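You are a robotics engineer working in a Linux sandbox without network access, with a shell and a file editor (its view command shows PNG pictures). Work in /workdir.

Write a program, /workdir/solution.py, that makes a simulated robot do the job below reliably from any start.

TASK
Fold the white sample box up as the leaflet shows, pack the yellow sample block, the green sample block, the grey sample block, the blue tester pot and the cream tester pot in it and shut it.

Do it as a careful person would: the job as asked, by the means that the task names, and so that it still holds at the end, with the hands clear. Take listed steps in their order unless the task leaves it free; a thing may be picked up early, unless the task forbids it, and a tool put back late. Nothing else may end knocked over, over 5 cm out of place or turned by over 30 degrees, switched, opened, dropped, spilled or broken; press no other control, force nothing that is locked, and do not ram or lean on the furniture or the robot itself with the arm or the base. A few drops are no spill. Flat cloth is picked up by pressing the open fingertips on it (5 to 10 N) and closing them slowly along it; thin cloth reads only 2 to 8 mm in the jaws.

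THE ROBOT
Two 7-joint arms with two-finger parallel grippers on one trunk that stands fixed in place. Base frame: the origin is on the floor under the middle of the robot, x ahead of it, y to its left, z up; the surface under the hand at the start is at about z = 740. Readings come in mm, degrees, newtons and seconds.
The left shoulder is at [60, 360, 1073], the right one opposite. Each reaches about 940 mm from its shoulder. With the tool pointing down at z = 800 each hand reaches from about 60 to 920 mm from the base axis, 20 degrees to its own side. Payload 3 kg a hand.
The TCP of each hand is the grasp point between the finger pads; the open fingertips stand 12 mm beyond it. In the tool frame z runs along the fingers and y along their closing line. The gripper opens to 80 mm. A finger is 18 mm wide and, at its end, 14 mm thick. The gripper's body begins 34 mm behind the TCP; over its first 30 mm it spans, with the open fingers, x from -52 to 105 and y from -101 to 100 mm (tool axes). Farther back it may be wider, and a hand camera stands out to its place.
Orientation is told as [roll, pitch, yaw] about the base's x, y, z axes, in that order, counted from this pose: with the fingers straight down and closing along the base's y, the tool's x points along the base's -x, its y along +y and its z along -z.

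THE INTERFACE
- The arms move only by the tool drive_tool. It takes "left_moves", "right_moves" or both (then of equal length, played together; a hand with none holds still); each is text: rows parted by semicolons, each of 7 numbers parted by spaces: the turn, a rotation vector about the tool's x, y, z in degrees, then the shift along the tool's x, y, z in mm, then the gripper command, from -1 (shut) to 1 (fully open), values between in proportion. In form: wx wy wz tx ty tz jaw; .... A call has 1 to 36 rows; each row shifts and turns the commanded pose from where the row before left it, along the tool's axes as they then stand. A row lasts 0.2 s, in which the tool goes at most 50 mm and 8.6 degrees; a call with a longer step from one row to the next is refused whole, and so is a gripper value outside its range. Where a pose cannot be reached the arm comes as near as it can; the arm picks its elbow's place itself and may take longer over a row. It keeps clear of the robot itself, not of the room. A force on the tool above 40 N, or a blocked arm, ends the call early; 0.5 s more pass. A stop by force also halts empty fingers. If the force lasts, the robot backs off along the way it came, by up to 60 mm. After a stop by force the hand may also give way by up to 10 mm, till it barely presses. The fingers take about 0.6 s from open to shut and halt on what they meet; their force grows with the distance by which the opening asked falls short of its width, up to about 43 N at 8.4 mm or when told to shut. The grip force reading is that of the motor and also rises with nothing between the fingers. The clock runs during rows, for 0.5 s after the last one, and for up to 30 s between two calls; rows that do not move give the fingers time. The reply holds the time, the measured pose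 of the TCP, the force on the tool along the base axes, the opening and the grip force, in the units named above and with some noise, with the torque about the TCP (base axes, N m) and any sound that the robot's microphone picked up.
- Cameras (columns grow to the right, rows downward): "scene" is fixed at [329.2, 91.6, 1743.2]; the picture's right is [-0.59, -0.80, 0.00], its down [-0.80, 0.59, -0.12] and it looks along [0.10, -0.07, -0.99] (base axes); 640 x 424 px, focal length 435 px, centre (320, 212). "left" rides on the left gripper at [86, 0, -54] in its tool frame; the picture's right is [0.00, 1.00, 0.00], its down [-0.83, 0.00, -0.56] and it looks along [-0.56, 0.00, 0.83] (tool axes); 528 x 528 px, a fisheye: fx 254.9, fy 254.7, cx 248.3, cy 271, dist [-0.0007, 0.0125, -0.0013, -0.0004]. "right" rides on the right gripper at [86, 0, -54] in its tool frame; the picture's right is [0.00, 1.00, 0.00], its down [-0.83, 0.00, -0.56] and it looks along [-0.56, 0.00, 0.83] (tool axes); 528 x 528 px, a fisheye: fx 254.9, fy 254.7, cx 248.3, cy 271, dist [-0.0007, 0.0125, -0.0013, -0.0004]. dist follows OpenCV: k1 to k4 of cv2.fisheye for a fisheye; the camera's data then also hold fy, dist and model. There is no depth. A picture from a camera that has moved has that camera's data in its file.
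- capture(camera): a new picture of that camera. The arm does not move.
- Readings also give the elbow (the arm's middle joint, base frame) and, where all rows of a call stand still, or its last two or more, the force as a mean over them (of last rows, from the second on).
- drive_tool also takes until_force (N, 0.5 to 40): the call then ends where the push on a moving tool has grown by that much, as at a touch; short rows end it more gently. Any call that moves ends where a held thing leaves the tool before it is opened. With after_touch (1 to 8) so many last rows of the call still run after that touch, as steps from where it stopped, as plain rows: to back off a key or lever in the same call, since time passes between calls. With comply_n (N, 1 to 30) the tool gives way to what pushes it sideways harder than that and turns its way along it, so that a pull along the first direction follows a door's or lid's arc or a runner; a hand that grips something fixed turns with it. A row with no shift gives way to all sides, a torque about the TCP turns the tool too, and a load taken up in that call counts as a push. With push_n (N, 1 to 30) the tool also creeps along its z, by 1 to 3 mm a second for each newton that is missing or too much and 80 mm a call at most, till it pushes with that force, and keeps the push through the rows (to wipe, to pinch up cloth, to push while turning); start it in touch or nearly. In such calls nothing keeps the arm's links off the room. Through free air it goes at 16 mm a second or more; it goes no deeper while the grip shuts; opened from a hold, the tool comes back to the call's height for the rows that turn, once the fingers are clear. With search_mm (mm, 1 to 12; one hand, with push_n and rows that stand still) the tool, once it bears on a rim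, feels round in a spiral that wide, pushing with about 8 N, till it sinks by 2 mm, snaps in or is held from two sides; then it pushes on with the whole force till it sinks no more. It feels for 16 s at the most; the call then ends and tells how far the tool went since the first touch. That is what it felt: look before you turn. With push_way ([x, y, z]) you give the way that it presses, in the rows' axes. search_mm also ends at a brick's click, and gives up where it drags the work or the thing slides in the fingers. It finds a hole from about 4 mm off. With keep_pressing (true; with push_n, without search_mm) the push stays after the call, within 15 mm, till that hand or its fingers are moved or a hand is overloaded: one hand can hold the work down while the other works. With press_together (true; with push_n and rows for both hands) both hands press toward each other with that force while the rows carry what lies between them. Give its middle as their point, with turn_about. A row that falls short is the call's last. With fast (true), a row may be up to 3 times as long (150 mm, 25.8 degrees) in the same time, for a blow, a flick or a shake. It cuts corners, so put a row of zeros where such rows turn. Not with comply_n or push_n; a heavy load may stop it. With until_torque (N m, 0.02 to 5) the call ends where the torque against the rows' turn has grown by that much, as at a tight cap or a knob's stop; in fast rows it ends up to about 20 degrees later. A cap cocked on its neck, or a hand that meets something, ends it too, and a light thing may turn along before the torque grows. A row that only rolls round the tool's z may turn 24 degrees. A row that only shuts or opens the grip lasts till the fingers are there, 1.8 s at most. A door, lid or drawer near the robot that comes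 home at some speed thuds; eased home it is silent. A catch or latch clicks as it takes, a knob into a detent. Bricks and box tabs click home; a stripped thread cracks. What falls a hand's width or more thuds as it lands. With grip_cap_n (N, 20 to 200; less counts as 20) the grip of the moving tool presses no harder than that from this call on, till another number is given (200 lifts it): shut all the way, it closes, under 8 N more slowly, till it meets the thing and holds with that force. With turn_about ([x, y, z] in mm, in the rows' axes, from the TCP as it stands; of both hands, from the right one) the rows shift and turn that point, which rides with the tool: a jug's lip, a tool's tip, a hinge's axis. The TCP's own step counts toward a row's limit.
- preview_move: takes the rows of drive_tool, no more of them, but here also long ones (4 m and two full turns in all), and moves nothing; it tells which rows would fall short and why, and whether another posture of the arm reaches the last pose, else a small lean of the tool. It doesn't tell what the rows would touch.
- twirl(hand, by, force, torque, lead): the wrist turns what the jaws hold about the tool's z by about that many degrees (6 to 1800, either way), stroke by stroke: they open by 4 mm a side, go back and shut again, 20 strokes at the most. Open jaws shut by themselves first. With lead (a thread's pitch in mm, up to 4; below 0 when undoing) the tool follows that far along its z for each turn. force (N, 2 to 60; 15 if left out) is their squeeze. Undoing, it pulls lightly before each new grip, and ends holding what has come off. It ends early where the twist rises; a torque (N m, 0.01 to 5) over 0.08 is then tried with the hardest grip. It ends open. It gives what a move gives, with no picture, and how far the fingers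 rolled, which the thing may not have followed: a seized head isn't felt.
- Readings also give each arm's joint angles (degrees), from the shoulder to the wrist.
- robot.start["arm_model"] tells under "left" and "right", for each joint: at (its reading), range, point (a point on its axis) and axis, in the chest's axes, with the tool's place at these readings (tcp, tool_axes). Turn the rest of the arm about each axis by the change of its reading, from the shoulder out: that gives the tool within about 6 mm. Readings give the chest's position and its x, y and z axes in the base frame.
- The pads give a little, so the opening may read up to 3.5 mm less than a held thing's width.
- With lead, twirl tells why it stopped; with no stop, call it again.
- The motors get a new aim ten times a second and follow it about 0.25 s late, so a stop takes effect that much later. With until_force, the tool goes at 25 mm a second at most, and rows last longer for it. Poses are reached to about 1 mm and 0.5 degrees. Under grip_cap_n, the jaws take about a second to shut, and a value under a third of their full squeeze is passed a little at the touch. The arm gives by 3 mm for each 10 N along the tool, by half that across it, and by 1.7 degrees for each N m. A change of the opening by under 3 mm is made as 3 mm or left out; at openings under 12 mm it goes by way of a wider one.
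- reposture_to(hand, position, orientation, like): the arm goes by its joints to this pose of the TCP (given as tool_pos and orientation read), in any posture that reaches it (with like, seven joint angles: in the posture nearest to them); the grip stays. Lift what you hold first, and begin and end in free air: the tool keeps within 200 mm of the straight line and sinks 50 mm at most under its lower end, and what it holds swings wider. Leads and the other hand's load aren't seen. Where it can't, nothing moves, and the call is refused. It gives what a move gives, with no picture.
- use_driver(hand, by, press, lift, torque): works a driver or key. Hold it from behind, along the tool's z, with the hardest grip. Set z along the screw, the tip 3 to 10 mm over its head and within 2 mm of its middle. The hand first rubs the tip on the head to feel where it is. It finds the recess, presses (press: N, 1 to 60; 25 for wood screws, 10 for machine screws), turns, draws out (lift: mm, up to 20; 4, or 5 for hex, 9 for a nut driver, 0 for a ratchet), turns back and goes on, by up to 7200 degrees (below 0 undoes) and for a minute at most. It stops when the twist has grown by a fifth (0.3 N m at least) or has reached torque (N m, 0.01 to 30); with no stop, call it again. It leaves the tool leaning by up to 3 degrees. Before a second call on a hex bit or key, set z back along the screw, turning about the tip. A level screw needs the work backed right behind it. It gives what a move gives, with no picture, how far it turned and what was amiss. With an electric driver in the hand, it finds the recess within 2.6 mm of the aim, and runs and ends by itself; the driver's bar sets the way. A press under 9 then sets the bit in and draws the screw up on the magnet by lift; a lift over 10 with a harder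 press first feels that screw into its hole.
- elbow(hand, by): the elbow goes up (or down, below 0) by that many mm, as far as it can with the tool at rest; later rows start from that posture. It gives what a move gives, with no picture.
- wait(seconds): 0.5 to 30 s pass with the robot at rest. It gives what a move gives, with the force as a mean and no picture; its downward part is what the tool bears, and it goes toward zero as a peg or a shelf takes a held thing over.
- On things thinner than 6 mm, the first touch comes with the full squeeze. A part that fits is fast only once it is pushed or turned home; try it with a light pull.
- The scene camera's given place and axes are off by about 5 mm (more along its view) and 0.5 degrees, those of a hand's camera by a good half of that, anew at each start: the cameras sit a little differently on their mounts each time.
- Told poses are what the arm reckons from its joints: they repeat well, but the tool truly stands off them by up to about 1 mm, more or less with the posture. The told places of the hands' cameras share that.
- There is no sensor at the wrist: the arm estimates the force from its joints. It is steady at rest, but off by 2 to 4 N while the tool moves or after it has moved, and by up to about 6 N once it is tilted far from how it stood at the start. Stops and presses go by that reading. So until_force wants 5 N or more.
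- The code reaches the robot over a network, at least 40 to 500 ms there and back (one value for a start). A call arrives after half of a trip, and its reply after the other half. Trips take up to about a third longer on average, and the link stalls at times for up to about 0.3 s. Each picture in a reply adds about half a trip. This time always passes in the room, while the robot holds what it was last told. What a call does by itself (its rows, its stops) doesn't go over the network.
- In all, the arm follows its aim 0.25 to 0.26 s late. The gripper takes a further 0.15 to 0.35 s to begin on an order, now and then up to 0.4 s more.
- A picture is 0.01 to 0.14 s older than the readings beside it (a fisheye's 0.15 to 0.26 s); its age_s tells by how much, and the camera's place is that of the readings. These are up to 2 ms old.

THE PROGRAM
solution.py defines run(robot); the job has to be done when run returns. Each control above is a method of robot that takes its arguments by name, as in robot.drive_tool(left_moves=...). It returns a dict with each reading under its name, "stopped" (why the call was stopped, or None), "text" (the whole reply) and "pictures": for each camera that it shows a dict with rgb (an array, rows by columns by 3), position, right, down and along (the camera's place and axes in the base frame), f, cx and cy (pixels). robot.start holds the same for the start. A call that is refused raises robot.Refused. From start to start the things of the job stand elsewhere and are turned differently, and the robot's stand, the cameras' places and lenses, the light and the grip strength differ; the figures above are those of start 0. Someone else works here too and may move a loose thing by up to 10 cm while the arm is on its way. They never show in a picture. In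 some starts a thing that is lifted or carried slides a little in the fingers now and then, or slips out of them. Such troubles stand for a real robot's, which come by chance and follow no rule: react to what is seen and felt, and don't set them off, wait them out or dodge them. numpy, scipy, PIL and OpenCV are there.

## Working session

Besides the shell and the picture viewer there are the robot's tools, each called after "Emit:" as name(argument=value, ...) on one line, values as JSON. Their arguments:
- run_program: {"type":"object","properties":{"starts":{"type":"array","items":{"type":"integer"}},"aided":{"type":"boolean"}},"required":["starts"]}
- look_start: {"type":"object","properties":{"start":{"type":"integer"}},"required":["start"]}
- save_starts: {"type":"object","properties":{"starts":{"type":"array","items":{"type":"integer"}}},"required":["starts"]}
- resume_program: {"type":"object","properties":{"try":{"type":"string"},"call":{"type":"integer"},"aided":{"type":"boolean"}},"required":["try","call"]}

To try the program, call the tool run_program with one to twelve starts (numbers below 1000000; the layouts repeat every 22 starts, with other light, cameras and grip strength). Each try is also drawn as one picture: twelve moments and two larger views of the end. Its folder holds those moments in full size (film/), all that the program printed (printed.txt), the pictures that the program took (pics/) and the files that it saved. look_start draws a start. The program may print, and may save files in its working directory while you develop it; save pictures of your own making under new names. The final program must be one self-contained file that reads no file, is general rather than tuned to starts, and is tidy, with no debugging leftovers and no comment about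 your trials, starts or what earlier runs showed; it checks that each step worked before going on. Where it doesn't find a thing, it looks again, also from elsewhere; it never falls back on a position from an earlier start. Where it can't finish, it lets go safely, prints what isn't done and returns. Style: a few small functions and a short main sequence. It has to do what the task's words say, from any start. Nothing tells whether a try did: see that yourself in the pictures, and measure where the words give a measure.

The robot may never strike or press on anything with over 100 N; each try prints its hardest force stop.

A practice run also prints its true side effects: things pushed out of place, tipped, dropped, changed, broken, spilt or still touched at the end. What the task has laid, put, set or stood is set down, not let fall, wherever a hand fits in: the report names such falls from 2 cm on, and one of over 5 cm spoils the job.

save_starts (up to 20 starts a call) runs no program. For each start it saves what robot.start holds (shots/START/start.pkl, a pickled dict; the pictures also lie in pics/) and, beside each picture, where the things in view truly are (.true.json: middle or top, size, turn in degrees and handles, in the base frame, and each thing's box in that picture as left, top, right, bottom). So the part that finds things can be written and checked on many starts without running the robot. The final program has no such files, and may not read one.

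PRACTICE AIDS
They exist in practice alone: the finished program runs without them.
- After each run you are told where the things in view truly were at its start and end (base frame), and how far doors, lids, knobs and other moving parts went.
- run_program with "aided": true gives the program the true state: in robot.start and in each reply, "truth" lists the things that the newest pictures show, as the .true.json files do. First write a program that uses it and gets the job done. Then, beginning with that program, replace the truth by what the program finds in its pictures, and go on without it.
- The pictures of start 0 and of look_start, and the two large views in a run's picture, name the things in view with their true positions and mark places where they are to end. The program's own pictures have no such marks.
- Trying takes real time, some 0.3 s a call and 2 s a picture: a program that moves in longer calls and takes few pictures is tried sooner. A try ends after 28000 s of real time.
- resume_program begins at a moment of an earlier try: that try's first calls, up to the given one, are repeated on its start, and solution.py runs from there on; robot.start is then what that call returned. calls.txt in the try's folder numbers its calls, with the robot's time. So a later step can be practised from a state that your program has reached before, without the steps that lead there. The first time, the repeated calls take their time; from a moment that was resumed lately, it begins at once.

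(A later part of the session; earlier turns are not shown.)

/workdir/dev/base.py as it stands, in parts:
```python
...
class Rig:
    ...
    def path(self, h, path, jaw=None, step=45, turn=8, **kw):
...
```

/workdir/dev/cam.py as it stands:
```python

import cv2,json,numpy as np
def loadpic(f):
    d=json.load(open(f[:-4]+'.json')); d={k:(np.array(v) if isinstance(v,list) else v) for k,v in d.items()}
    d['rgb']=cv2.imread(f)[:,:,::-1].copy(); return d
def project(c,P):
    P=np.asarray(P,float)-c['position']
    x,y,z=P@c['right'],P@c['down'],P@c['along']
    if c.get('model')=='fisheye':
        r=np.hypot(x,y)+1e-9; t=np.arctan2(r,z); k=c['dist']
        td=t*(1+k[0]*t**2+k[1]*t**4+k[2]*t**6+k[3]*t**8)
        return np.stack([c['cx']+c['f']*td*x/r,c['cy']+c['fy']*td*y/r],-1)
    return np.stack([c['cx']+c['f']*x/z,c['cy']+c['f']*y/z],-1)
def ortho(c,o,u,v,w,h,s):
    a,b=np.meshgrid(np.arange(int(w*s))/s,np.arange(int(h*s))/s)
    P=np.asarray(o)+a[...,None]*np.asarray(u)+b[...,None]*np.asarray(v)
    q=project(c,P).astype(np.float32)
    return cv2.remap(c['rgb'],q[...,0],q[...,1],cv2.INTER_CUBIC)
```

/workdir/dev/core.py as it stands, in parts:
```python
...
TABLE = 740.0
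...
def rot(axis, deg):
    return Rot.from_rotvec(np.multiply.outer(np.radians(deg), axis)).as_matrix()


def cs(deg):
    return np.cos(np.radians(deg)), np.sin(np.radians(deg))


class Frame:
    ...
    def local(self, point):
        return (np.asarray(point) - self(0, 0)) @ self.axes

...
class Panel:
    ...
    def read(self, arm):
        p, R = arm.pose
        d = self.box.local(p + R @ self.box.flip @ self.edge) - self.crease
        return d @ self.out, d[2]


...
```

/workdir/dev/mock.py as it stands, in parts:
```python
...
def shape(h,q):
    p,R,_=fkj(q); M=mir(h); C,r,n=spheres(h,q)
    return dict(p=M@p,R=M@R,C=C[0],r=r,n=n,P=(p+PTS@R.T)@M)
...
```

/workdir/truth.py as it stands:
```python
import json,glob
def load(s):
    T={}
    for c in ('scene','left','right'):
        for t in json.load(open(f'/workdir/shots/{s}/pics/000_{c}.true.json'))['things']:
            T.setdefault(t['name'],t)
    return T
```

View /workdir/v/a.png

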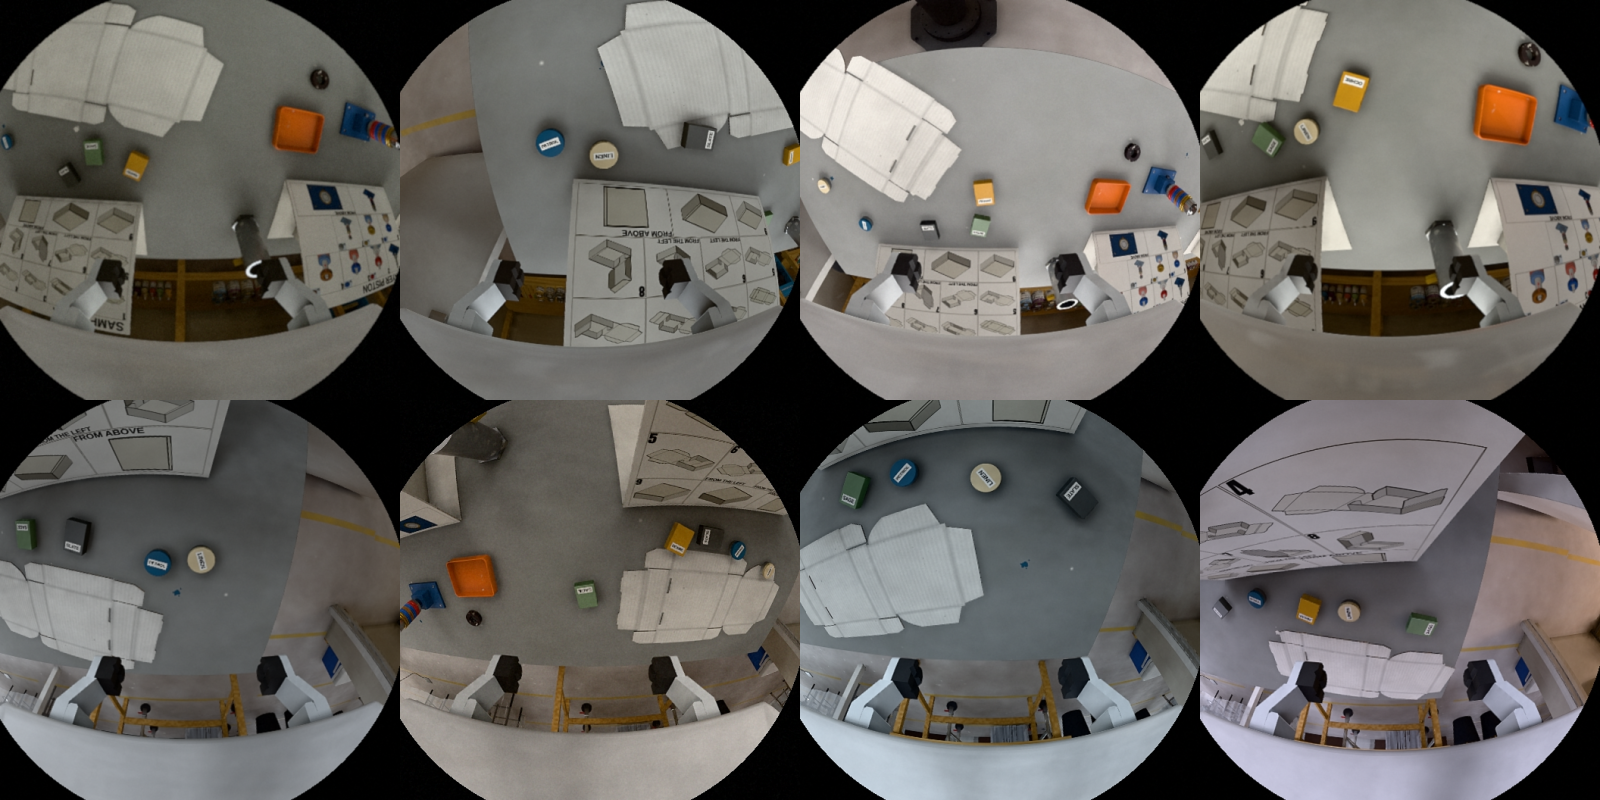

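```bash
cd /workdir; cat > dev/eye.py <<'E'
class View:
    """A picture as log brightness and two colour differences, relative to the grey of the table."""

    def __init__(self, picture, mount=np.zeros(6)):
        self.lens = picture
        self.axes = np.array([picture[k] for k in ('right', 'down', 'along')]).T
        self.place = np.array(picture['position']) + self.axes @ mount[:3]
        self.axes = self.axes @ rot(mount[3:], 1)
        rgb = picture['rgb'].astype(np.float32)
        self.colour = np.log(rgb + 2) @ np.float32([[1 / 3, 1, 0], [1 / 3, -1, -1], [1 / 3, 0, 1]])
        if picture.get('model') == 'fisheye':
            rows, columns = np.indices(rgb.shape[:2])
            self.colour[(rows > 330) | (np.hypot(columns - picture['cx'], rows - picture['cy']) > 265)] = np.nan
        bench = grid((350, 800, 15), (-320, 320, 15), (TABLE, TABLE, 1))
        table = np.array([self.sample(self.colour[..., k], bench) for k in range(3)])
        self.colour -= [np.nanpercentile(table[0], 35), *np.nanmedian(table[1:], axis=1)]

    def sample(self, image, points):
        lens = self.lens
        x, y, z = np.moveaxis((points - self.place) @ self.axes, -1, 0)
        r = np.hypot(x, y) + 1e-9
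        t = np.minimum(np.arctan2(r, z), 1.5)
        t = t * np.polyval([*lens['dist'][::-1], 1], t * t) if lens.get('model') == 'fisheye' else np.tan(t)
        pixels = [lens['cy'] + lens.get('fy', lens['f']) * t * y / r, lens['cx'] + lens['f'] * t * x / r]
        return map_coordinates(image, pixels, order=1, cval=np.nan)


def grid(*ranges):
    axes = [np.arange(low, high + step / 2, step) for low, high, step in ranges]
    return np.stack(np.meshgrid(*axes), -1).reshape(-1, len(axes))
E
cat > dev/q.py <<'E'
import sys,pickle; sys.path[:0]=['.','dev']
import truth
from scipy.ndimage import map_coordinates
exec(open('dev/core.py').read()); exec(open('dev/eye.py').read())
np.set_printoptions(precision=2)
def views(s,cams=('left','right')):
    st=pickle.load(open(f'shots/{s}/start.pkl','rb')); return [View(st['pictures'][c]) for c in cams]
E
python3 - <<'E'
exec(open('dev/q.py').read())
D={}
for s in range(40):
    T=truth.load(s)
    for v in views(s):
        for n,t in T.items():
            if not('block' in n or 'pot' in n or n=='white sample box'): continue
            f=Frame(*t['centre'][:2],t['yaw'])
            if 'block' in n: P=[f(x,y,18) for x in(-15,15) for y in (-22,-10,0,10,22)]
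            elif 'pot' in n: P=[f(17*cs(a)[0],17*cs(a)[1],19) for a in range(0,360,20)]
            else: P=[f(x,y,3) for x in (-50,0,50) for y in (-40,0,50,200)]
            if np.linalg.norm((f(0,0)-v.place)[:2])>260: continue
            c=np.array([np.median(v.sample(v.colour[...,k],np.array(P))) for k in range(3)])
            if np.isfinite(c).all(): D.setdefault(n,[]).append(c)
for n,c in D.items(): c=np.array(c); print(n,len(c),np.percentile(c,[3,25,50,75,97],axis=0).T.round(2).tolist())
print([truth.load(0)[n]['size'] for n in D])
E
```

```text
yellow sample block 33 [[-0.61, -0.35, -0.14, 0.01, 0.12], [0.13, 0.26, 0.29, 0.31, 0.32], [-1.82, -1.44, -1.16, -0.7, -0.21]]
green sample block 28 [[-0.57, -0.29, -0.12, -0.03, 0.07], [-0.23, -0.19, -0.17, -0.15, -0.09], [-0.33, -0.31, -0.23, -0.17, -0.13]]
blue tester pot 36 [[-0.92, -0.7, -0.54, -0.41, -0.27], [-1.37, -1.03, -0.59, -0.38, -0.3], [0.18, 0.22, 0.28, 0.34, 0.37]]
cream tester pot 36 [[0.19, 0.25, 0.35, 0.44, 0.56], [0.05, 0.06, 0.07, 0.07, 0.09], [-0.2, -0.16, -0.15, -0.13, -0.11]]
grey sample block 23 [[-0.91, -0.69, -0.57, -0.46, -0.43], [-0.07, -0.01, 0.0, 0.01, 0.05], [-0.11, -0.04, -0.02, -0.0, 0.03]]
white sample box 18 [[0.33, 0.43, 0.45, 0.48, 0.6], [0.0, 0.0, 0.0, 0.01, 0.02], [-0.01, -0.0, -0.0, 0.0, 0.01]]
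[[40.0, 55.0, 18.0], [40.0, 55.0, 18.0], [42.0, 42.0, 19.0], [42.0, 42.0, 19.0], [40.0, 55.0, 18.0], [163.0, 163.0, 3.0]]
```

```bash
cd /workdir; cat > dev/eye.py <<'E'
def grid(*ranges):
    axes = [np.arange(low, high + step / 2, step) for low, high, step in ranges]
    return np.stack(np.meshgrid(*axes), -1).reshape(-1, len(axes))


def outline(corners, spacing):
    """Rows of (x, y, z, normal x, normal y) along an anticlockwise chain of corners."""
    rows = []
    for a, b in zip(np.array(corners, float), np.array(corners[1:], float)):
        length = np.linalg.norm(b - a)
        n = max(1, round(length / spacing))
        normal = np.cross(b - a, Z) / np.linalg.norm((b - a)[:2])
        rows += [(*(a + (b - a) * (k + .5) / n), *normal[:2]) for k in range(n)]
    return np.array(rows)


def mirrored(*chains, spacing=12):
    half = np.vstack([outline(chain, spacing) for chain in chains])
    return np.vstack([half, half * [-1, 1, 1, -1, 1]])


class View:
    """A picture as log brightness and two colour differences, relative to the grey of the table."""

    def __init__(self, picture):
        self.lens = picture
        self.axes = np.array([picture[k] for k in ('right', 'down', 'along')]).T
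        self.place = np.array(picture['position'])
        rgb = cv2.GaussianBlur(picture['rgb'].astype(np.float32), (0, 0), .7)
        colour = np.log(rgb + 2) @ np.float32([[1 / 3, 1, 0], [1 / 3, -1, -1], [1 / 3, 0, 1]])
        if picture.get('model') == 'fisheye':
            rows, columns = np.indices(rgb.shape[:2])
            colour[(rows > 330) | (np.hypot(columns - picture['cx'], rows - picture['cy']) > 265)] = np.nan
        bench = grid((350, 800, 15), (-320, 320, 15), (TABLE, TABLE, 1))
        table = np.array([self.sample(colour[..., k], bench) for k in range(3)])
        colour -= [np.nanpercentile(table[0], 35), *np.nanmedian(table[1:], axis=1)]
        self.bright = colour[..., 0]
        self.hue = colour[..., 1:] / (np.linalg.norm(colour[..., 1:], axis=2, keepdims=True) + .15)

    def sample(self, image, points):
        lens = self.lens
        x, y, z = np.moveaxis((points - self.place) @ self.axes, -1, 0)
        r = np.hypot(x, y) + 1e-9
        t = np.minimum(np.arctan2(r, z), 1.5)
        t = t * np.polyval([*lens['dist'][::-1], 1], t * t) if lens.get('model') == 'fisheye' else np.tan(t)
        pixels = [lens['cy'] + lens.get('fy', lens['f']) * t * y / r, lens['cx'] + lens['f'] * t * x / r]
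        return map_coordinates(image, pixels, order=1, cval=np.nan)

    def like(self, bright, spread, hue):
        return np.exp(-((self.bright - bright) / spread) ** 2 / 2 - ((self.hue - hue) ** 2).sum(2) / .18)

    def white(self):
        return self.bright / .45

    def printed(self):
        lines = cv2.morphologyEx(np.nan_to_num(self.bright), cv2.MORPH_BLACKHAT, np.ones((5, 5)))
        return cv2.blur(np.clip(lines / .06 - .7, 0, 1), (7, 7)) * 3 + 0 * self.bright

    def steps(self, image, shape, poses, reach, solid):
        """For each pose and outline point, how much the image falls from inside to outside."""
        c, s = cs(poses[:, 2:])
        turned = lambda x, y: np.stack([c * x - s * y, s * x + c * y, 0 * c * x], -1)
        edge = turned(*shape.T[:2]) + (poses * [1, 1, 0])[:, None] + np.outer(TABLE + shape[:, 2], Z)
        normal = turned(*shape.T[3:])
        facing = solid * (((self.place - edge) * normal).sum(2) > 0) * shape[:, 2]
        return self.sample(image, edge - reach * normal) - self.sample(image, edge + reach * normal - facing[..., None] * Z)


def fit(views, paint, shape, poses, step, solid=True, finest=2):
    """Beam search for the pose (x, y, yaw) at which the outline parts the painted image best."""
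    images = [paint(view) for view in views]
    around = grid(*[(-1, 1, 1)] * 3) * [1, 1, 57 / np.ptp(shape[:, :2], axis=0).max() * 2]
    while True:
        points = shape[::1 + len(poses) * len(shape) // 1500000]
        steps = np.array([v.steps(i, points, poses, max(step, finest), solid) for v, i in zip(views, images)])
        seen = np.isfinite(steps)
        scores = np.nansum(np.clip(steps, -.3, 1), (0, 2)) / np.maximum(seen.sum((0, 2)), .7 * len(points))
        if step < .3:
            return poses[scores.argmax()], scores.max()
        step /= 2
        poses = np.unique((poses[np.argsort(-scores)[:int(10 + 10 * step)], None] + around * step).reshape(-1, 3).round(3), axis=0)


FRONT_END = [(0, -180, 3), (77, -180, 3), (77, -140, 3)]
LID_END = [(80, 134, 2), (115, 178, 2), (115, 260, 2), (80, 273, 2)], [(70, 285, 2), (61, 320, 2), (0, 320, 2)]
BLANK = mirrored(FRONT_END, [(90, -137, 3), (116, -137, 3)], [(127.5, -125, 3), (127.5, 120, 3)], *LID_END)
LEAFLET = mirrored([(0, 0, 0), (208, 0, 0), (208, 65, 135)], spacing=15)
BLOCK = mirrored([(0, -27.5, 18), (20, -27.5, 18), (20, 27.5, 18), (0, 27.5, 18)], spacing=9)
POT = mirrored([(21 * cs(a)[1], -21 * cs(a)[0], 19) for a in range(0, 181, 18)])
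LOOKS = {'yellow sample block': (-.15, .5, (.22, -.82)), 'green sample block': (-.15, .4, (-.39, -.53)),
         'grey sample block': (-.7, .3, (0, 0)), 'blue tester pot': (-.55, .5, (-.73, .35)), 'cream tester pot': (.35, .25, (.22, -.47))}
E
cat > dev/p1.py <<'E'
exec(open('dev/q.py').read())
import time
wrap=lambda a,m:(a+m/2)%m-m/2
for s in map(int,sys.argv[1:]):
    T={**truth.load(s+22 if s<18 else s),**truth.load(s)}; V=views(s); t0=time.time(); o='%2d'%s
    p,sc=fit(V,View.white,BLANK,grid((300,820,16),(-300,300,16),(0,355,5)),16); t=T['white sample box']
    o+=' box %.2f %s'%(sc,np.r_[p[:2]-t['centre'][:2],wrap(p[2]-t['yaw'],360)].round().astype(int))
    G=np.vstack([grid((620,880,12),(-200,200,12),(-104,-76,3.5)),grid((380,560,12),(-200,250,12),(76,104,3.5))])
    p,sc=fit(V,View.printed,LEAFLET,G,12,False,8); t=T.get('leaflet')
    o+=' leaf %.2f %s %s'%(sc,p.round().astype(int),np.r_[(Frame(*t['centre'][:2],t['yaw']).local([*p[:2],740]))[:2],p[2]-t['yaw']].round().astype(int) if t else '')
    for n,l in LOOKS.items():
        b='block' in n; t=T[n]
        p,sc=fit(V,lambda v:v.like(*l),BLOCK if b else POT,grid((380,860,8),(-400,420,8),(0,165*b,15)),8)
        o+=' %s %.2f %d%s'%(n[:3],sc,np.linalg.norm(p[:2]-t['centre'][:2]),'/%d'%wrap(p[2]-t['yaw'],180) if b else '')
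    print(o,'%.0fs'%(time.time()-t0),flush=True)
E
(python3 dev/p1.py $(seq 0 10) > v/o1.txt & python3 dev/p1.py $(seq 11 21) > v/o2.txt; wait); cat v/o1.txt v/o2.txt
```

```text
 0 box 0.82 [2 1 0] leaf 0.70 [704  28 -94] [   4 -107    0] yel 0.39 4/0 gre 0.50 1/1 gre 0.08 51/6 blu 0.62 2 cre 0.62 4 6s
 1 box 0.59 [-6 -3  1] leaf 0.92 [461 127  85] [   3 -105    0] yel 0.82 6/0 gre 0.52 4/0 gre 0.37 294/12 blu 0.52 1 cre 0.96 2 5s
 2 box 0.76 [ 1 -2  0] leaf 0.75 [692 -28 -86] [   1 -105    1] yel 0.61 4/0 gre 0.32 8/-5 gre 0.32 447/-18 blu 0.80 5 cre 0.75 5 5s
 3 box 0.45 [ 6  1 -1] leaf 0.72 [795 -29 -88]  yel 0.35 27/-13 gre 0.33 12/-88 gre 0.48 217/-44 blu 0.48 2 cre 0.59 3 5s
 4 box 0.53 [ 1 -1  0] leaf 0.64 [678 -42 -92] [   2 -106   -1] yel 0.46 1/0 gre 0.47 1/0 gre 0.36 496/15 blu 0.42 5 cre 0.59 4 6s
 5 box 0.43 [ 3 -6  0] leaf 0.67 [432  54 101] [ 21 -28   3] yel 0.31 12/0 gre 0.40 3/1 gre 0.21 423/76 blu 0.46 8 cre 0.47 3 4s
 6 box 0.59 [2 0 0] leaf 0.79 [834  94 -82]  yel 0.41 4/-11 gre 0.46 4/0 gre 0.25 20/0 blu 0.73 1 cre 0.68 1 4s
 7 box 0.52 [ 3 -3 -1] leaf 0.64 [696  98 -91]  yel 0.38 5/-1 gre 0.46 3/-4 gre 0.09 352/52 blu 0.71 4 cre 0.60 5 4s
 8 box 0.65 [-2  1  0] leaf 0.48 [ 854   99 -101] [-42 -58 -11] yel 0.49 3/0 gre 0.46 4/1 gre 0.33 354/80 blu 0.67 4 cre 0.78 2 4s
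 9 box 0.86 [0 0 0] leaf 0.74 [694  56 -85] [   0 -105    0] yel 0.39 1/0 gre 0.53 1/0 gre 0.21 16/-88 blu 0.73 0 cre 0.76 1 5s
10 box 0.52 [-4 -2  1] leaf 0.74 [693 -83 -92]  yel 0.42 5/2 gre 0.43 1/1 gre 0.33 522/-7 blu 0.40 1 cre 0.46 2 5s
11 box 0.43 [-2 -3  1] leaf 0.53 [745  41 -90] [   2 -105   -1] yel 0.40 0/0 gre 0.45 1/-3 gre 0.35 452/-25 blu 0.63 3 cre 0.67 5 6s
12 box 0.69 [-2  0  0] leaf 0.68 [461   2  98] [   2 -111    0] yel 0.39 0/-2 gre 0.54 4/-1 gre 0.24 20/4 blu 0.54 0 cre 0.74 3 6s
13 box 0.64 [-1  1  0] leaf 0.90 [452  41  92] [   2 -103    0] yel 0.74 1/0 gre 0.70 1/0 gre 0.26 337/11 blu 0.31 3 cre 0.91 2 5s
14 box 0.58 [-2 -4  0] leaf 0.57 [713  -1 -89] [  -1 -110    0] yel 0.42 1/4 gre 0.45 5/3 gre 0.28 19/-17 blu 0.79 3 cre 0.81 3 4s
15 box 0.64 [1 0 1] leaf 0.44 [801  -1 -92]  yel 0.46 5/1 gre 0.34 5/0 gre 0.25 445/-47 blu 0.65 4 cre 0.62 2 4s
16 box 0.57 [0 0 0] leaf 0.69 [ 853   25 -101] [-57  20  -7] yel 0.49 3/0 gre 0.19 5/3 gre 0.30 485/-46 blu 0.65 0 cre 0.55 1 4s
17 box 0.66 [-3 -2  0] leaf 0.68 [743  93 -89]  yel 0.41 3/0 gre 0.60 2/-1 gre 0.31 417/83 blu 0.46 3 cre 0.65 3 4s
18 box 0.50 [ 1 -3  0] leaf 0.36 [ 736 -204  -84]  yel 0.46 4/1 gre 0.46 4/0 gre 0.32 438/30 blu 0.53 4 cre 0.52 5 5s
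19 box 0.55 [-2  0  0] leaf 0.70 [729  28 -92]  yel 0.36 10/0 gre 0.41 5/9 gre 0.26 467/-57 blu 0.54 3 cre 0.64 3 5s
20 box 0.74 [ 0 -4  1] leaf 0.73 [459 144  93] [  -5 -108    0] yel 0.39 2/2 gre 0.45 4/4 gre 0.26 262/-26 blu 0.49 2 cre 0.58 3 5s
21 box 0.82 [ 1 -3  0] leaf 0.82 [730 -89 -83]  yel 0.51 3/0 gre 0.58 4/0 gre 0.30 526/68 blu 0.82 3 cre 0.80 3 6s
```

```bash
cd /workdir; python3 - <<'E'
exec(open('dev/q.py').read())
rows=[]
for s,k in ((0,0),(16,1),(8,0),(5,1)):
    v=views(s)[k]
    ims=[v.bright/2+.5,v.like(*LOOKS['grey sample block']),v.like(*LOOKS['yellow sample block']),v.printed()/3]
    rows.append(np.hstack([np.nan_to_num(i[:330,30:500]).clip(0,1)*255 for i in ims]))
cv2.imwrite('v/a.png',cv2.resize(np.vstack(rows).astype(np.uint8),None,fx=.8,fy=.8,interpolation=cv2.INTER_AREA))
E
```

```text
(no output)
```

View /workdir/v/a.png

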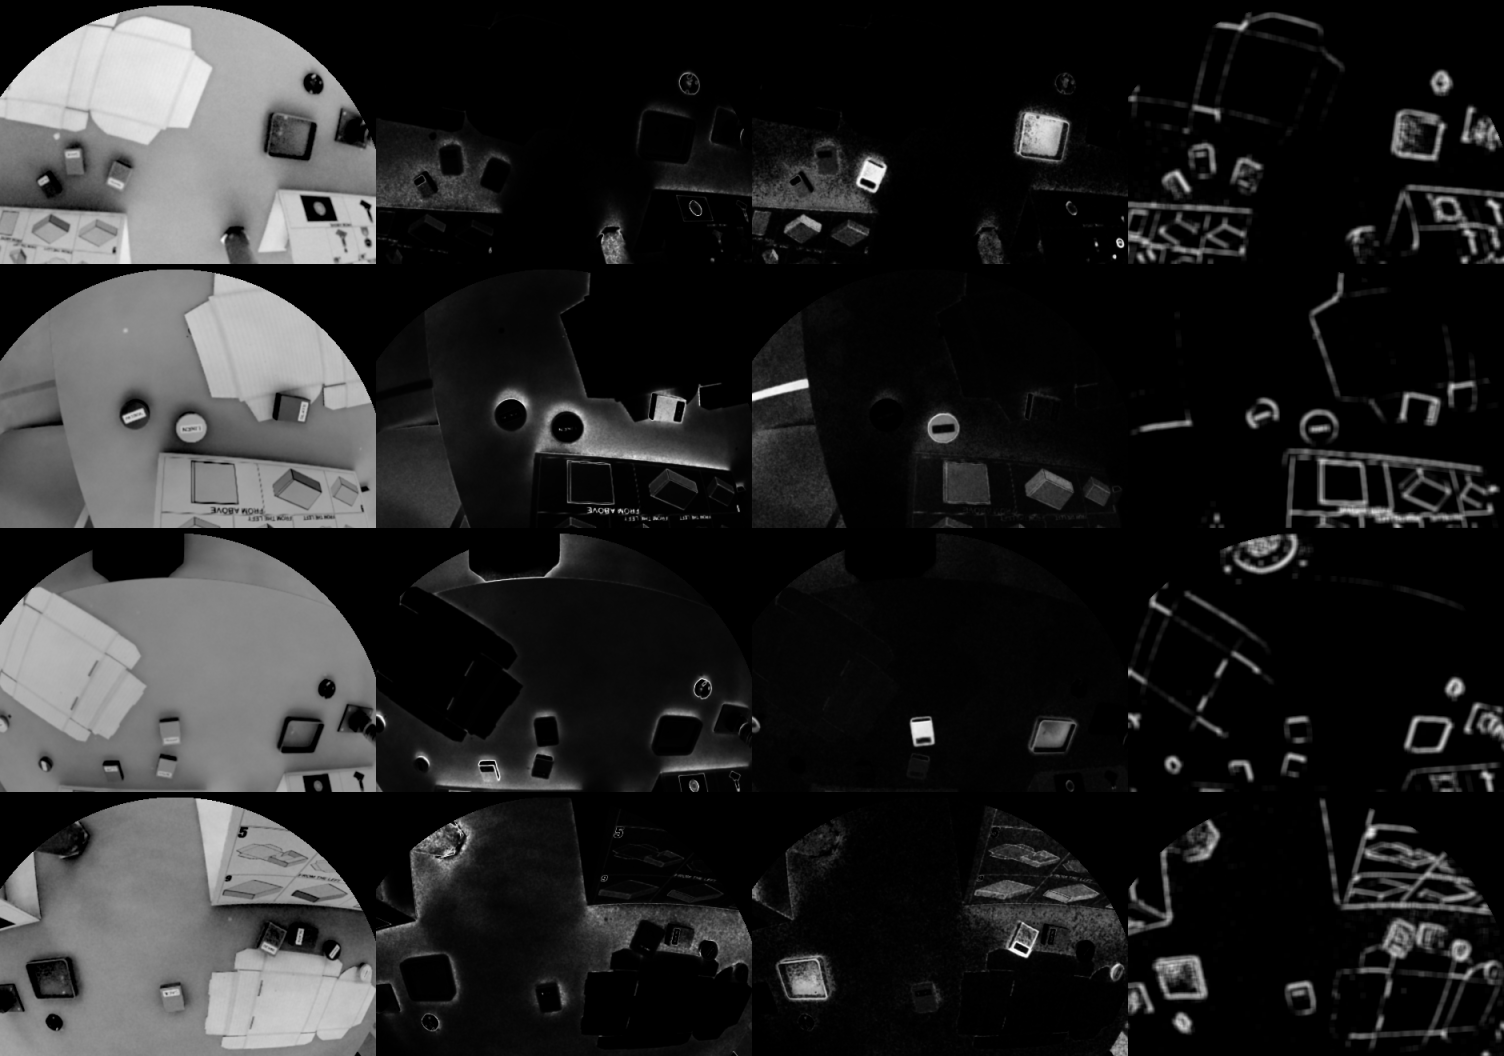

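```bash
cd /workdir; python3 - <<'E'
s=open('dev/eye.py').read()
a=s.index("        colour = np.log(rgb + 2)"); b=s.index("    def sample")
s=s[:a]+'''        if picture.get('model') == 'fisheye':
            rows, columns = np.indices(rgb.shape[:2])
            rgb[(rows > 330) | (np.hypot(columns - picture['cx'], rows - picture['cy']) > 265)] = np.nan
        bench = grid((350, 800, 15), (-320, 320, 15), (TABLE, TABLE, 1))
        rgb /= [np.nanmedian(self.sample(rgb[..., k] / rgb.mean(2), bench)) for k in range(3)]
        chroma = (rgb[..., ::2] - rgb[..., 1:2]) / rgb.mean(2, keepdims=True)
        self.bright = np.log(rgb.mean(2))
        self.hue = chroma / (np.linalg.norm(chroma, axis=2, keepdims=True) + .3)

'''+s[b:]
s=s.replace("(0, 0), .7)","(0, 0), .7) + 3")
a=s.index("    def like"); b=s.index("    def white")
s=s[:a]+'''    def like(self, hue):
        if not any(hue):
            return -self.bright / .6 - 2 * np.linalg.norm(self.hue, axis=2)
        return np.exp(-3.5 * ((self.hue - hue) ** 2).sum(2) / np.dot(hue, hue))

'''+s[b:]
a=s.index("LOOKS =")
s=s[:a]+'''LOOKS = {'yellow sample block': (.29, -.72), 'green sample block': (-.3, -.39), 'grey sample block': (0, 0),
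         'blue tester pot': (-.5, .4), 'cream tester pot': (.15, -.32)}
'''
open('dev/eye.py','w').write(s)
s=open('dev/p1.py').read().replace("v.like(*l)","v.like(l)").replace("15)),8)","15)),8,True,3.5)")
open('dev/p1.py','w').write(s)
exec(open('dev/q.py').read())
D={}
for s in range(40):
    T=truth.load(s)
    for v in views(s):
        for n,t in T.items():
            if not('block' in n or 'pot' in n): continue
            f=Frame(*t['centre'][:2],t['yaw'])
            if 'block' in n: P=[f(x,y,18) for x in(-12,12) for y in (-18,-10,0,10,18)]
            elif 'pot' in n: P=[f(15*cs(a)[0],15*cs(a)[1],19) for a in range(0,360,20)]
            if np.linalg.norm((f(0,0)-v.place)[:2])>260: continue
            c=np.array([v.sample(v.hue[...,k],np.array(P)) for k in range(2)]).T
            if np.isfinite(c).all(): D.setdefault(n,[]).append(c[np.argsort(np.linalg.norm(c,axis=1))[len(c)*3//4]])
for n,c in D.items(): c=np.array(c); print(n,len(c),np.percentile(c,[3,25,50,75,97],axis=0).T.round(2).tolist())
E
(python3 dev/p1.py $(seq 0 10) > v/o1.txt & python3 dev/p1.py $(seq 11 21) > v/o2.txt; wait); cat v/o1.txt v/o2.txt | sed 's/box.*yel/yel/'
```

```text
yellow sample block 33 [[0.31, 0.32, 0.33, 0.36, 0.38], [-0.74, -0.72, -0.68, -0.63, -0.57]]
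green sample block 28 [[-0.37, -0.33, -0.32, -0.29, -0.27], [-0.52, -0.45, -0.41, -0.36, -0.3]]
blue tester pot 36 [[-0.68, -0.64, -0.6, -0.54, -0.47], [0.36, 0.39, 0.4, 0.41, 0.42]]
cream tester pot 36 [[0.14, 0.16, 0.17, 0.19, 0.21], [-0.37, -0.35, -0.33, -0.31, -0.29]]
grey sample block 23 [[-0.13, -0.04, -0.01, 0.05, 0.14], [-0.24, -0.11, -0.05, 0.02, 0.12]]
 0 yel 0.54 10/-85 gre 0.63 0/-1 gre 0.48 209/51 blu 0.77 2 cre 0.72 3 5s
 1 yel 0.94 5/0 gre 0.64 7/0 gre 0.58 193/-75 blu 0.64 0 cre 0.90 2 4s
 2 yel 0.81 3/0 gre 0.54 1/1 gre 0.65 443/2 blu 0.87 6 cre 0.88 4 6s
 3 yel 0.62 3/-1 gre 0.51 2/1 gre 0.75 212/50 blu 0.67 2 cre 0.63 6 6s
 4 yel 0.57 0/0 gre 0.60 9/1 gre 0.62 489/-38 blu 0.68 4 cre 0.78 4 5s
 5 yel 0.49 7/70 gre 0.68 2/0 gre 0.51 433/-59 blu 0.56 8 cre 0.51 1 5s
 6 yel 0.50 8/0 gre 0.60 4/-2 gre 0.50 22/-8 blu 0.89 1 cre 0.72 1 5s
 7 yel 0.43 632/-18 gre 0.51 6/-3 gre 0.44 251/-20 blu 0.85 4 cre 0.38 214 5s
 8 yel 0.63 3/0 gre 0.55 5/0 gre 0.57 353/45 blu 0.79 4 cre 0.84 3 5s
 9 yel 0.54 1/0 gre 0.65 1/-1 gre 0.50 472/58 blu 0.84 0 cre 0.77 2 6s
10 yel 0.61 6/0 gre 0.65 6/0 gre 0.57 507/-6 blu 0.65 2 cre 0.61 1 5s
11 yel 0.48 11/0 gre 0.51 2/-3 gre 0.72 453/-25 blu 0.77 3 cre 0.75 3 5s
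12 yel 0.48 2/0 gre 0.56 5/1 gre 0.56 311/78 blu 0.68 0 cre 0.78 4 5s
13 yel 0.88 1/0 gre 0.79 1/0 gre 0.60 479/-42 blu 0.58 2 cre 0.81 2 5s
14 yel 0.45 8/3 gre 0.53 3/0 gre 0.50 463/35 blu 0.86 4 cre 0.79 3 5s
15 yel 0.49 5/0 gre 0.34 10/-74 gre 0.48 191/-61 blu 0.79 6 cre 0.55 0 4s
16 yel 0.64 4/-1 gre 0.32 32/-39 gre 0.56 482/-62 blu 0.76 0 cre 0.47 200 4s
17 yel 0.65 9/1 gre 0.75 4/-1 gre 0.69 419/-69 blu 0.66 3 cre 0.82 3 3s
18 yel 0.55 5/-1 gre 0.57 3/0 gre 0.46 162/7 blu 0.68 4 cre 0.70 5 4s
19 yel 0.53 9/-2 gre 0.52 6/2 gre 0.57 472/-50 blu 0.70 4 cre 0.68 6 4s
20 yel 0.49 8/-84 gre 0.52 12/5 gre 0.54 155/-25 blu 0.76 0 cre 0.70 2 4s
21 yel 0.76 4/0 gre 0.75 3/0 gre 0.54 204/-60 blu 0.91 4 cre 0.66 4 4s
```

```bash
cd /workdir; python3 - <<'E'
exec(open('dev/q.py').read())
from cam import *
rows=[]
for n in LOOKS:
    c=[]
    for s in range(40):
        t=truth.load(s)[n]
        for h in('left','right'):
            p=loadpic(f'shots/{s}/pics/000_{h}.png'); c.append((np.linalg.norm((p['position']-t['centre'])[:2]),s,h))
    c.sort(); ims=[]
    for d,s,h in c[:3]+c[20:50:6]:
        t=truth.load(s)[n]; f=Frame(*t['centre'][:2],t['yaw'])
        im=ortho(loadpic(f'shots/{s}/pics/000_{h}.png'),f(-45,45,18),f.axes[:,0],-f.axes[:,1],90,90,2)[:,:,::-1].copy()
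        cv2.putText(im,'%d d%d'%(s,d),(0,12),0,.45,(0,0,255)); ims.append(im)
    rows.append(np.hstack(ims))
cv2.imwrite('v/a.png',np.vstack(rows))
E
```

```text
(no output)
```

View /workdir/v/a.png

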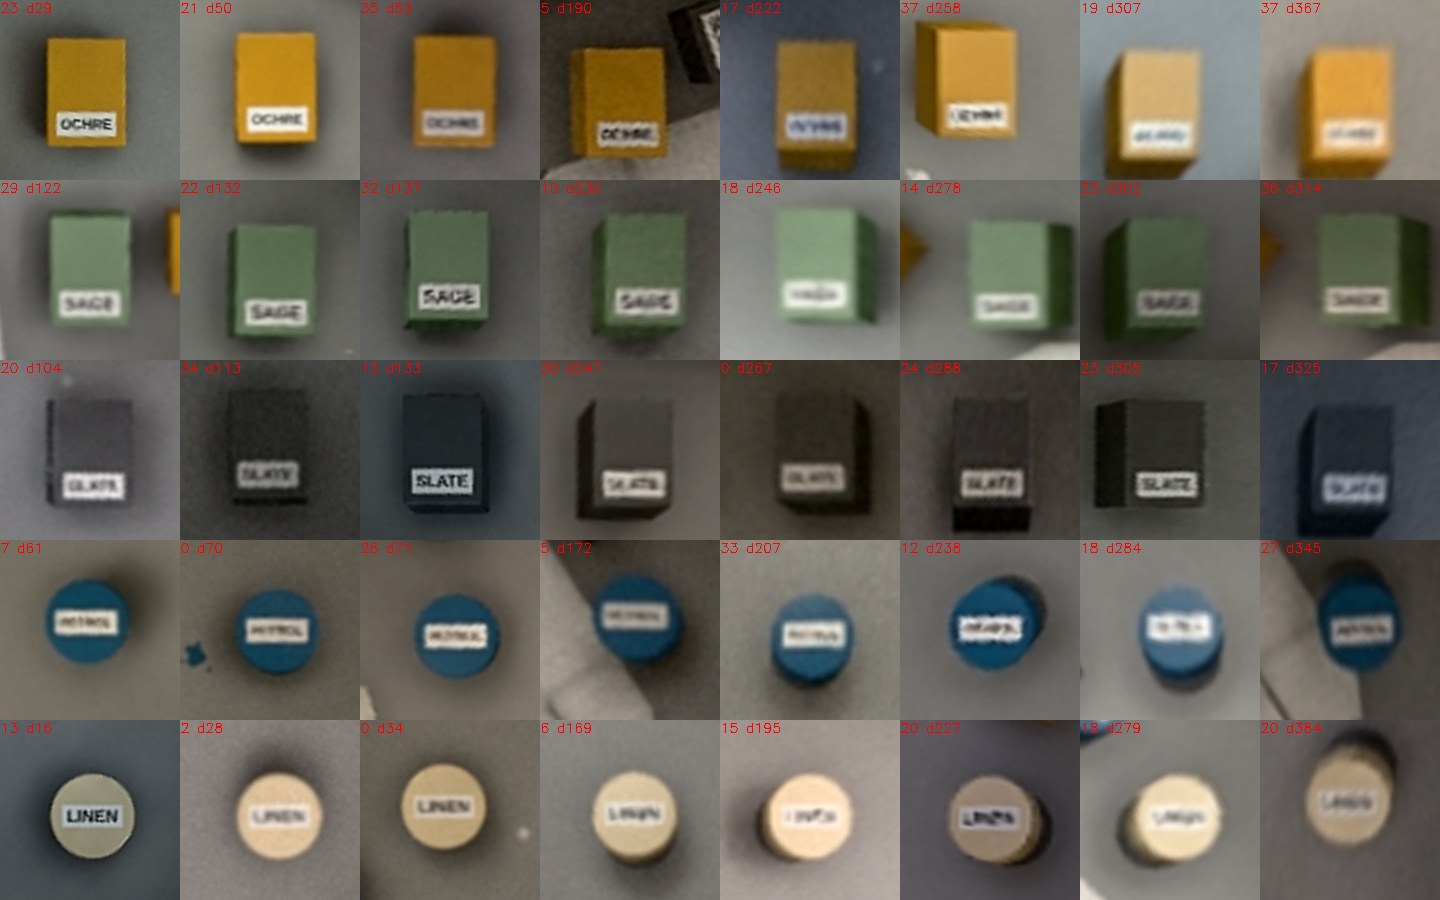

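```bash
cd /workdir; python3 - <<'E'
s=open('dev/eye.py').read()
s=s.replace("(0, 27.5, 18)], spacing=9)","(0, 27.5, 18)],\n                 [(0, -9.5, 18), (15, -9.5, 18), (15, -22.5, 18), (0, -22.5, 18)], spacing=9)")
s=s.replace("facing = solid * (((self.place - edge) * normal).sum(2) > 0) * shape[:, 2]","facing = (((self.place - edge) * normal).sum(2) > 0) * shape[:, 5]")
s=s.replace("*normal[:2])","*normal[:2], drop)").replace("def outline(corners, spacing):","def outline(corners, drop=0, spacing=12):")
s=s.replace('''def mirrored(*chains, spacing=12):
    half = np.vstack([outline(chain, spacing) for chain in chains])
    return np.vstack([half, half * [-1, 1, 1, -1, 1]])''','''def mirrored(*parts):
    half = np.vstack(parts)
    return np.vstack([half, half * [-1, 1, 1, -1, 1, 1]])''')
s=s.replace("turned(*shape.T[3:])","turned(*shape.T[3:5])").replace(", reach, solid)",", reach)").replace("step, solid=True, finest=2","step, finest=2").replace("finest), solid)","finest))")
a=s.index("FRONT_END ="); b=s.index("LOOKS =")
s=s[:a]+'''LID = mirrored(outline([(87, 143, 2), (115, 178, 2), (115, 260, 2), (87, 270, 2)], 2), outline([(69, 290, 2), (61, 320, 2), (0, 320, 2)], 2))
FRONT = mirrored(outline([(0, -180, 3), (77, -180, 3), (77, -142, 3)], 3))
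SIDES = mirrored(outline([(90, -137, 3), (116, -137, 3)], 3), outline([(127.5, -125, 3), (127.5, 120, 3)], 3))
BLANK = np.vstack([LID, FRONT, SIDES])
LEAFLET = mirrored(outline([(0, -8, 0), (208, -8, 0)]), outline([(208, 0, 0), (208, 60, 125)]), outline([(200, 38, 80), (0, 38, 80)], 0, 24) * [1, 1, 1, 1, -1, 1])
BLOCK = mirrored(outline([(0, -27.5, 18), (20, -27.5, 18), (20, 27.5, 18), (0, 27.5, 18)], 18, 10),
                 outline([(0, -9.5, 18), (15, -9.5, 18), (15, -22.5, 18), (0, -22.5, 18)], 0, 5))
POT = mirrored(outline([(21 * cs(a)[1], -21 * cs(a)[0], 19) for a in range(0, 181, 18)], 8))
'''+s[b:]
open('dev/eye.py','w').write(s)
E
cat > dev/p1.py <<'E'
exec(open('dev/q.py').read())
import time
wrap=lambda a,m:(a+m/2)%m-m/2
for s in map(int,sys.argv[1:]):
    T={**truth.load(s+22 if s<18 else s),**truth.load(s)}; V=views(s); t0=time.time(); o='%2d'%s
    G=np.vstack([grid((620,880,12),(-200,200,12),(-104,-76,3.5)),grid((380,560,12),(-200,250,12),(76,104,3.5))])
    p,sc=fit(V+views(s,['scene']),View.printed,LEAFLET,G,12,8); t=T.get('leaflet'); L=Frame(*p)
    o+=' leaf %.2f %s %s'%(sc,p.round().astype(int),np.r_[(Frame(*t['centre'][:2],t['yaw']).local([*p[:2],740]))[:2],p[2]-t['yaw']].round().astype(int) if t else '')
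    for n,l in LOOKS.items():
        b='block' in n; t=T[n]
        G=grid((-330,330,7),(-380,110,7),(0,340*b,20)); G=G[(abs(G[:,0])>225)|(G[:,1]<-20)]; G[:,:2]=G[:,:2]@L.axes[:2,:2].T+p[:2]
        q,sc=fit(V,lambda v:v.like(l),BLOCK if b else POT,G,7,3)
        o+=' %s %.2f %d%s'%(n[:3],sc,np.linalg.norm(q[:2]-t['centre'][:2]),'/%d'%wrap(q[2]-t['yaw'],360) if b else '')
    print(o,'%.0fs'%(time.time()-t0),flush=True)
E
(python3 dev/p1.py $(seq 0 10) > v/o1.txt & python3 dev/p1.py $(seq 11 21) > v/o2.txt; wait); cat v/o1.txt v/o2.txt
```

```text
 0 leaf 0.57 [714  33 -94] [ -2 -97   0] yel 0.55 1/0 gre 0.67 1/0 gre 0.47 1/0 blu 0.69 2 cre 0.60 3 5s
 1 leaf 0.71 [451 129  85] [  5 -95   0] yel 0.91 5/0 gre 0.62 7/0 gre 0.47 183/121 blu 0.53 1 cre 0.86 2 4s
 2 leaf 0.62 [702 -39 -87] [ 12 -96   0] yel 0.75 3/0 gre 0.44 2/-3 gre 0.46 3/5 blu 0.84 5 cre 0.80 4 4s
 3 leaf 0.54 [808 -42 -85]  yel 0.42 2/0 gre 0.32 2/-3 gre 0.51 1/0 blu 0.63 1 cre 0.43 6 4s
 4 leaf 0.56 [680 -40 -92] [   0 -104   -1] yel 0.47 0/0 gre 0.53 2/-1 gre 0.42 12/85 blu 0.49 5 cre 0.51 5 4s
 5 leaf 0.54 [503  47  99] [  5 -98   1] yel 0.37 5/-1 gre 0.60 3/1 gre 0.41 36/-178 blu 0.51 7 cre 0.37 1 4s
 6 leaf 0.66 [845  88 -82]  yel 0.36 4/-14 gre 0.55 5/-1 gre 0.38 15/-93 blu 0.88 1 cre 0.34 6 4s
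 7 leaf 0.61 [705  98 -92]  yel 0.31 4/0 gre 0.43 4/0 gre 0.43 236/-20 blu 0.81 4 cre 0.33 176 4s
 8 leaf 0.34 [811  39 -89] [  18 -101    1] yel 0.51 4/0 gre 0.46 6/1 gre 0.45 35/-179 blu 0.68 5 cre 0.68 3 4s
 9 leaf 0.58 [696  56 -85] [  -1 -104    0] yel 0.55 1/-1 gre 0.63 1/-1 gre 0.54 31/178 blu 0.80 0 cre 0.65 2 4s
10 leaf 0.59 [704 -81 -93]  yel 0.51 6/0 gre 0.63 6/0 gre 0.39 6/1 blu 0.63 2 cre 0.48 1 4s
11 leaf 0.58 [755  49 -89] [ -6 -95   0] yel 0.36 1/0 gre 0.39 1/-3 gre 0.41 10/-7 blu 0.65 2 cre 0.54 4 5s
12 leaf 0.59 [449   0  97] [  1 -98  -1] yel 0.39 2/0 gre 0.45 2/1 gre 0.58 5/-2 blu 0.30 24 cre 0.60 3 4s
13 leaf 0.54 [452  38  91] [  -2 -103   -1] yel 0.82 1/0 gre 0.79 1/0 gre 0.60 2/-7 blu 0.40 2 cre 0.72 2 4s
14 leaf 0.50 [722   0 -89] [  -1 -101    0] yel 0.33 0/1 gre 0.53 2/0 gre 0.46 35/178 blu 0.82 2 cre 0.58 3 5s
15 leaf 0.50 [810  19 -93]  yel 0.37 6/0 gre 0.28 4/1 gre 0.33 451/40 blu 0.75 6 cre 0.37 3 4s
16 leaf 0.63 [730 -26 -94] [   2 -100    0] yel 0.55 3/-1 gre 0.19 17/-24 gre 0.53 4/-1 blu 0.73 1 cre 0.37 428 5s
17 leaf 0.51 [754  51 -90]  yel 0.47 5/0 gre 0.57 3/0 gre 0.50 8/-8 blu 0.44 4 cre 0.64 4 4s
18 leaf 0.58 [ 850 -167  -83]  yel 0.11 475/-52 gre 0.47 4/0 gre 0.40 7/1 blu 0.58 4 cre 0.45 5 4s
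19 leaf 0.58 [864  73 -93]  yel 0.41 7/-2 gre 0.43 6/0 gre 0.49 36/157 blu 0.55 4 cre 0.35 14 4s
20 leaf 0.64 [450 149  93] [   0 -100    0] yel 0.40 1/4 gre 0.42 4/2 gre 0.40 2/-3 blu 0.55 1 cre 0.53 2 4s
21 leaf 0.67 [738 -89 -83]  yel 0.74 3/0 gre 0.72 4/0 gre 0.55 33/-179 blu 0.90 3 cre 0.59 4 4s
```

```bash
cd /workdir; python3 - <<'E'
s=open('dev/eye.py').read()
s=s.replace("(7, 7)) * 3 + 0 * self.bright","(7, 7)) * 1.5 + cv2.blur(self.bright, (3, 3)) * 1.5")
s=s.replace("-self.bright / .6 - 2 * np.linalg.norm(self.hue, axis=2)","-self.bright / .3 - 3 * np.linalg.norm(self.hue, axis=2)").replace("np.clip(steps, -.3, 1)","np.clip(steps, -1, 1)")
s=s.replace("-3.5 * ((self.hue","-2.5 * ((self.hue").replace("(.29, -.72)","(.33, -.68)").replace("(-.3, -.39)","(-.32, -.41)").replace("(-.5, .4)","(-.58, .4)").replace("(.15, -.32)","(.17, -.33)")
open('dev/eye.py','w').write(s)
E
(python3 dev/p1.py $(seq 0 10) > v/o1.txt & python3 dev/p1.py $(seq 11 21) > v/o2.txt; wait); cat v/o1.txt v/o2.txt > v/o.txt;  python3 - <<'E'
import re,sys,json
sys.path[:0]=['.']
import truth,numpy as np
L={}
for l in open('v/o.txt'):
    s=int(l[:2]); p=list(map(int,re.search(r'\[(.*?)\]',l)[1].split()))
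    T={**truth.load(s+22 if s<18 else s),**truth.load(s)}; t=T.get('leaflet'); a=np.radians(p[2])
    if t: a=np.radians(t['yaw']); p=[round(t['centre'][0]+96*np.sin(a)),round(t['centre'][1]-96*np.cos(a)),t['yaw']]
    else: p[0]+=4
    L[s]=p; o=''
    for n,t in T.items():
        if 'block' in n or 'pot' in n:
            d=np.array(t['centre'][:2])-p[:2]; u=d@[np.cos(a),np.sin(a)]; v=-(d@[-np.sin(a),np.cos(a)])
            if v<100: o+=' %s(%d,%d%s)'%(n[:4],u,v,',%d'%abs((t['yaw']-p[2]+90)%180-90) if 'block' in n else '')
    print(l[:35].rstrip(),re.findall(r'gre \S+ (\S+)',l)[1],o)
json.dump(L,open('dev/leaf.json','w'))
E
```

```text
 0 leaf 0.68 [730  39 -94] [ -9 -82 1/1  yell(-201,96,24) grey(-28,71,25)
 1 leaf 0.59 [442 129  84] [  3 -86 183/122  yell(-277,19,73) gree(-112,81,8) grey(7,92,17)
 2 leaf 0.54 [715 -42 -86] [ 16 -83 4/1  yell(-258,89,45) gree(-106,61,17) grey(-6,80,63)
 3 leaf 0.36 [ 654 -180  -97]  yel 430/-168  yell(-298,-48,0) gree(-389,-24,69) grey(-181,-39,14) blue(-77,8) crea(-2,-81)
 4 leaf 0.62 [682 -39 -92] [  -2 -1 294/102  yell(-280,82,64) gree(-164,56,39) grey(58,74,13) crea(168,70)
 5 leaf 0.65 [493  44  98] [  3 -87 36/-173  yell(-103,67,27) grey(-29,63,82) blue(48,92)
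 6 leaf 0.46 [850  93 -82]  yel 0.3 339/2  gree(230,85,3)
 7 leaf 0.65 [714 100 -91]  yel 0.2 237/-21  grey(-7,94,51) crea(164,97)
 8 leaf 0.42 [820  40 -89] [ 17 -92 35/-179  gree(-107,86,14) grey(23,68,4) blue(220,84)
 9 leaf 0.54 [701  53 -84] [  3 -99 3/0  yell(-122,92,89) gree(-27,68,41)
10 leaf 0.63 [720 -76 -92]  yel 0.4 303/-3  yell(-302,62,36) grey(23,91,62) blue(96,82) crea(200,85)
11 leaf 0.61 [760  49 -89] [ -6 -90 423/-20  yell(-176,82,85) gree(-56,85,60) grey(46,66,5) blue(306,98)
12 leaf 0.53 [438  -3  98] [  0 -87 6/0  yell(-200,50,11) gree(-121,61,9) crea(2,86)
13 leaf 0.63 [448  36  92] [ -4 -98 4/0  yell(-281,-37,10) gree(-134,61,33) blue(-38,56) crea(80,80)
14 leaf 0.48 [727  31 -89] [-32 -95 35/-179  yell(-192,54,59) gree(-109,89,18) grey(9,60,21)
15 leaf 0.41 [823  27 -92]  yel 0.3 457/-40  grey(103,80,45)
16 leaf 0.48 [733 -23 -94] [ -1 -96 3/-4  gree(-276,-63,76) grey(16,97,86) blue(245,61) crea(166,47)
17 leaf 0.49 [772  35 -89]  yel 0.4 5/0  yell(-185,94,21) crea(256,99)
18 leaf 0.49 [ 758 -172  -83]  yel 5/8 
19 leaf 0.51 [552 -53  73]  yel 0.2 35/178  yell(348,63,53) gree(252,46,57) grey(63,56,20) blue(-71,78)
20 leaf 0.71 [441 149  93] [  0 -90 2/-4  yell(-1,86,30) grey(-261,70,64) blue(-119,50) crea(83,92)
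21 leaf 0.50 [ 759 -108  -82]  yel 31/174 
```

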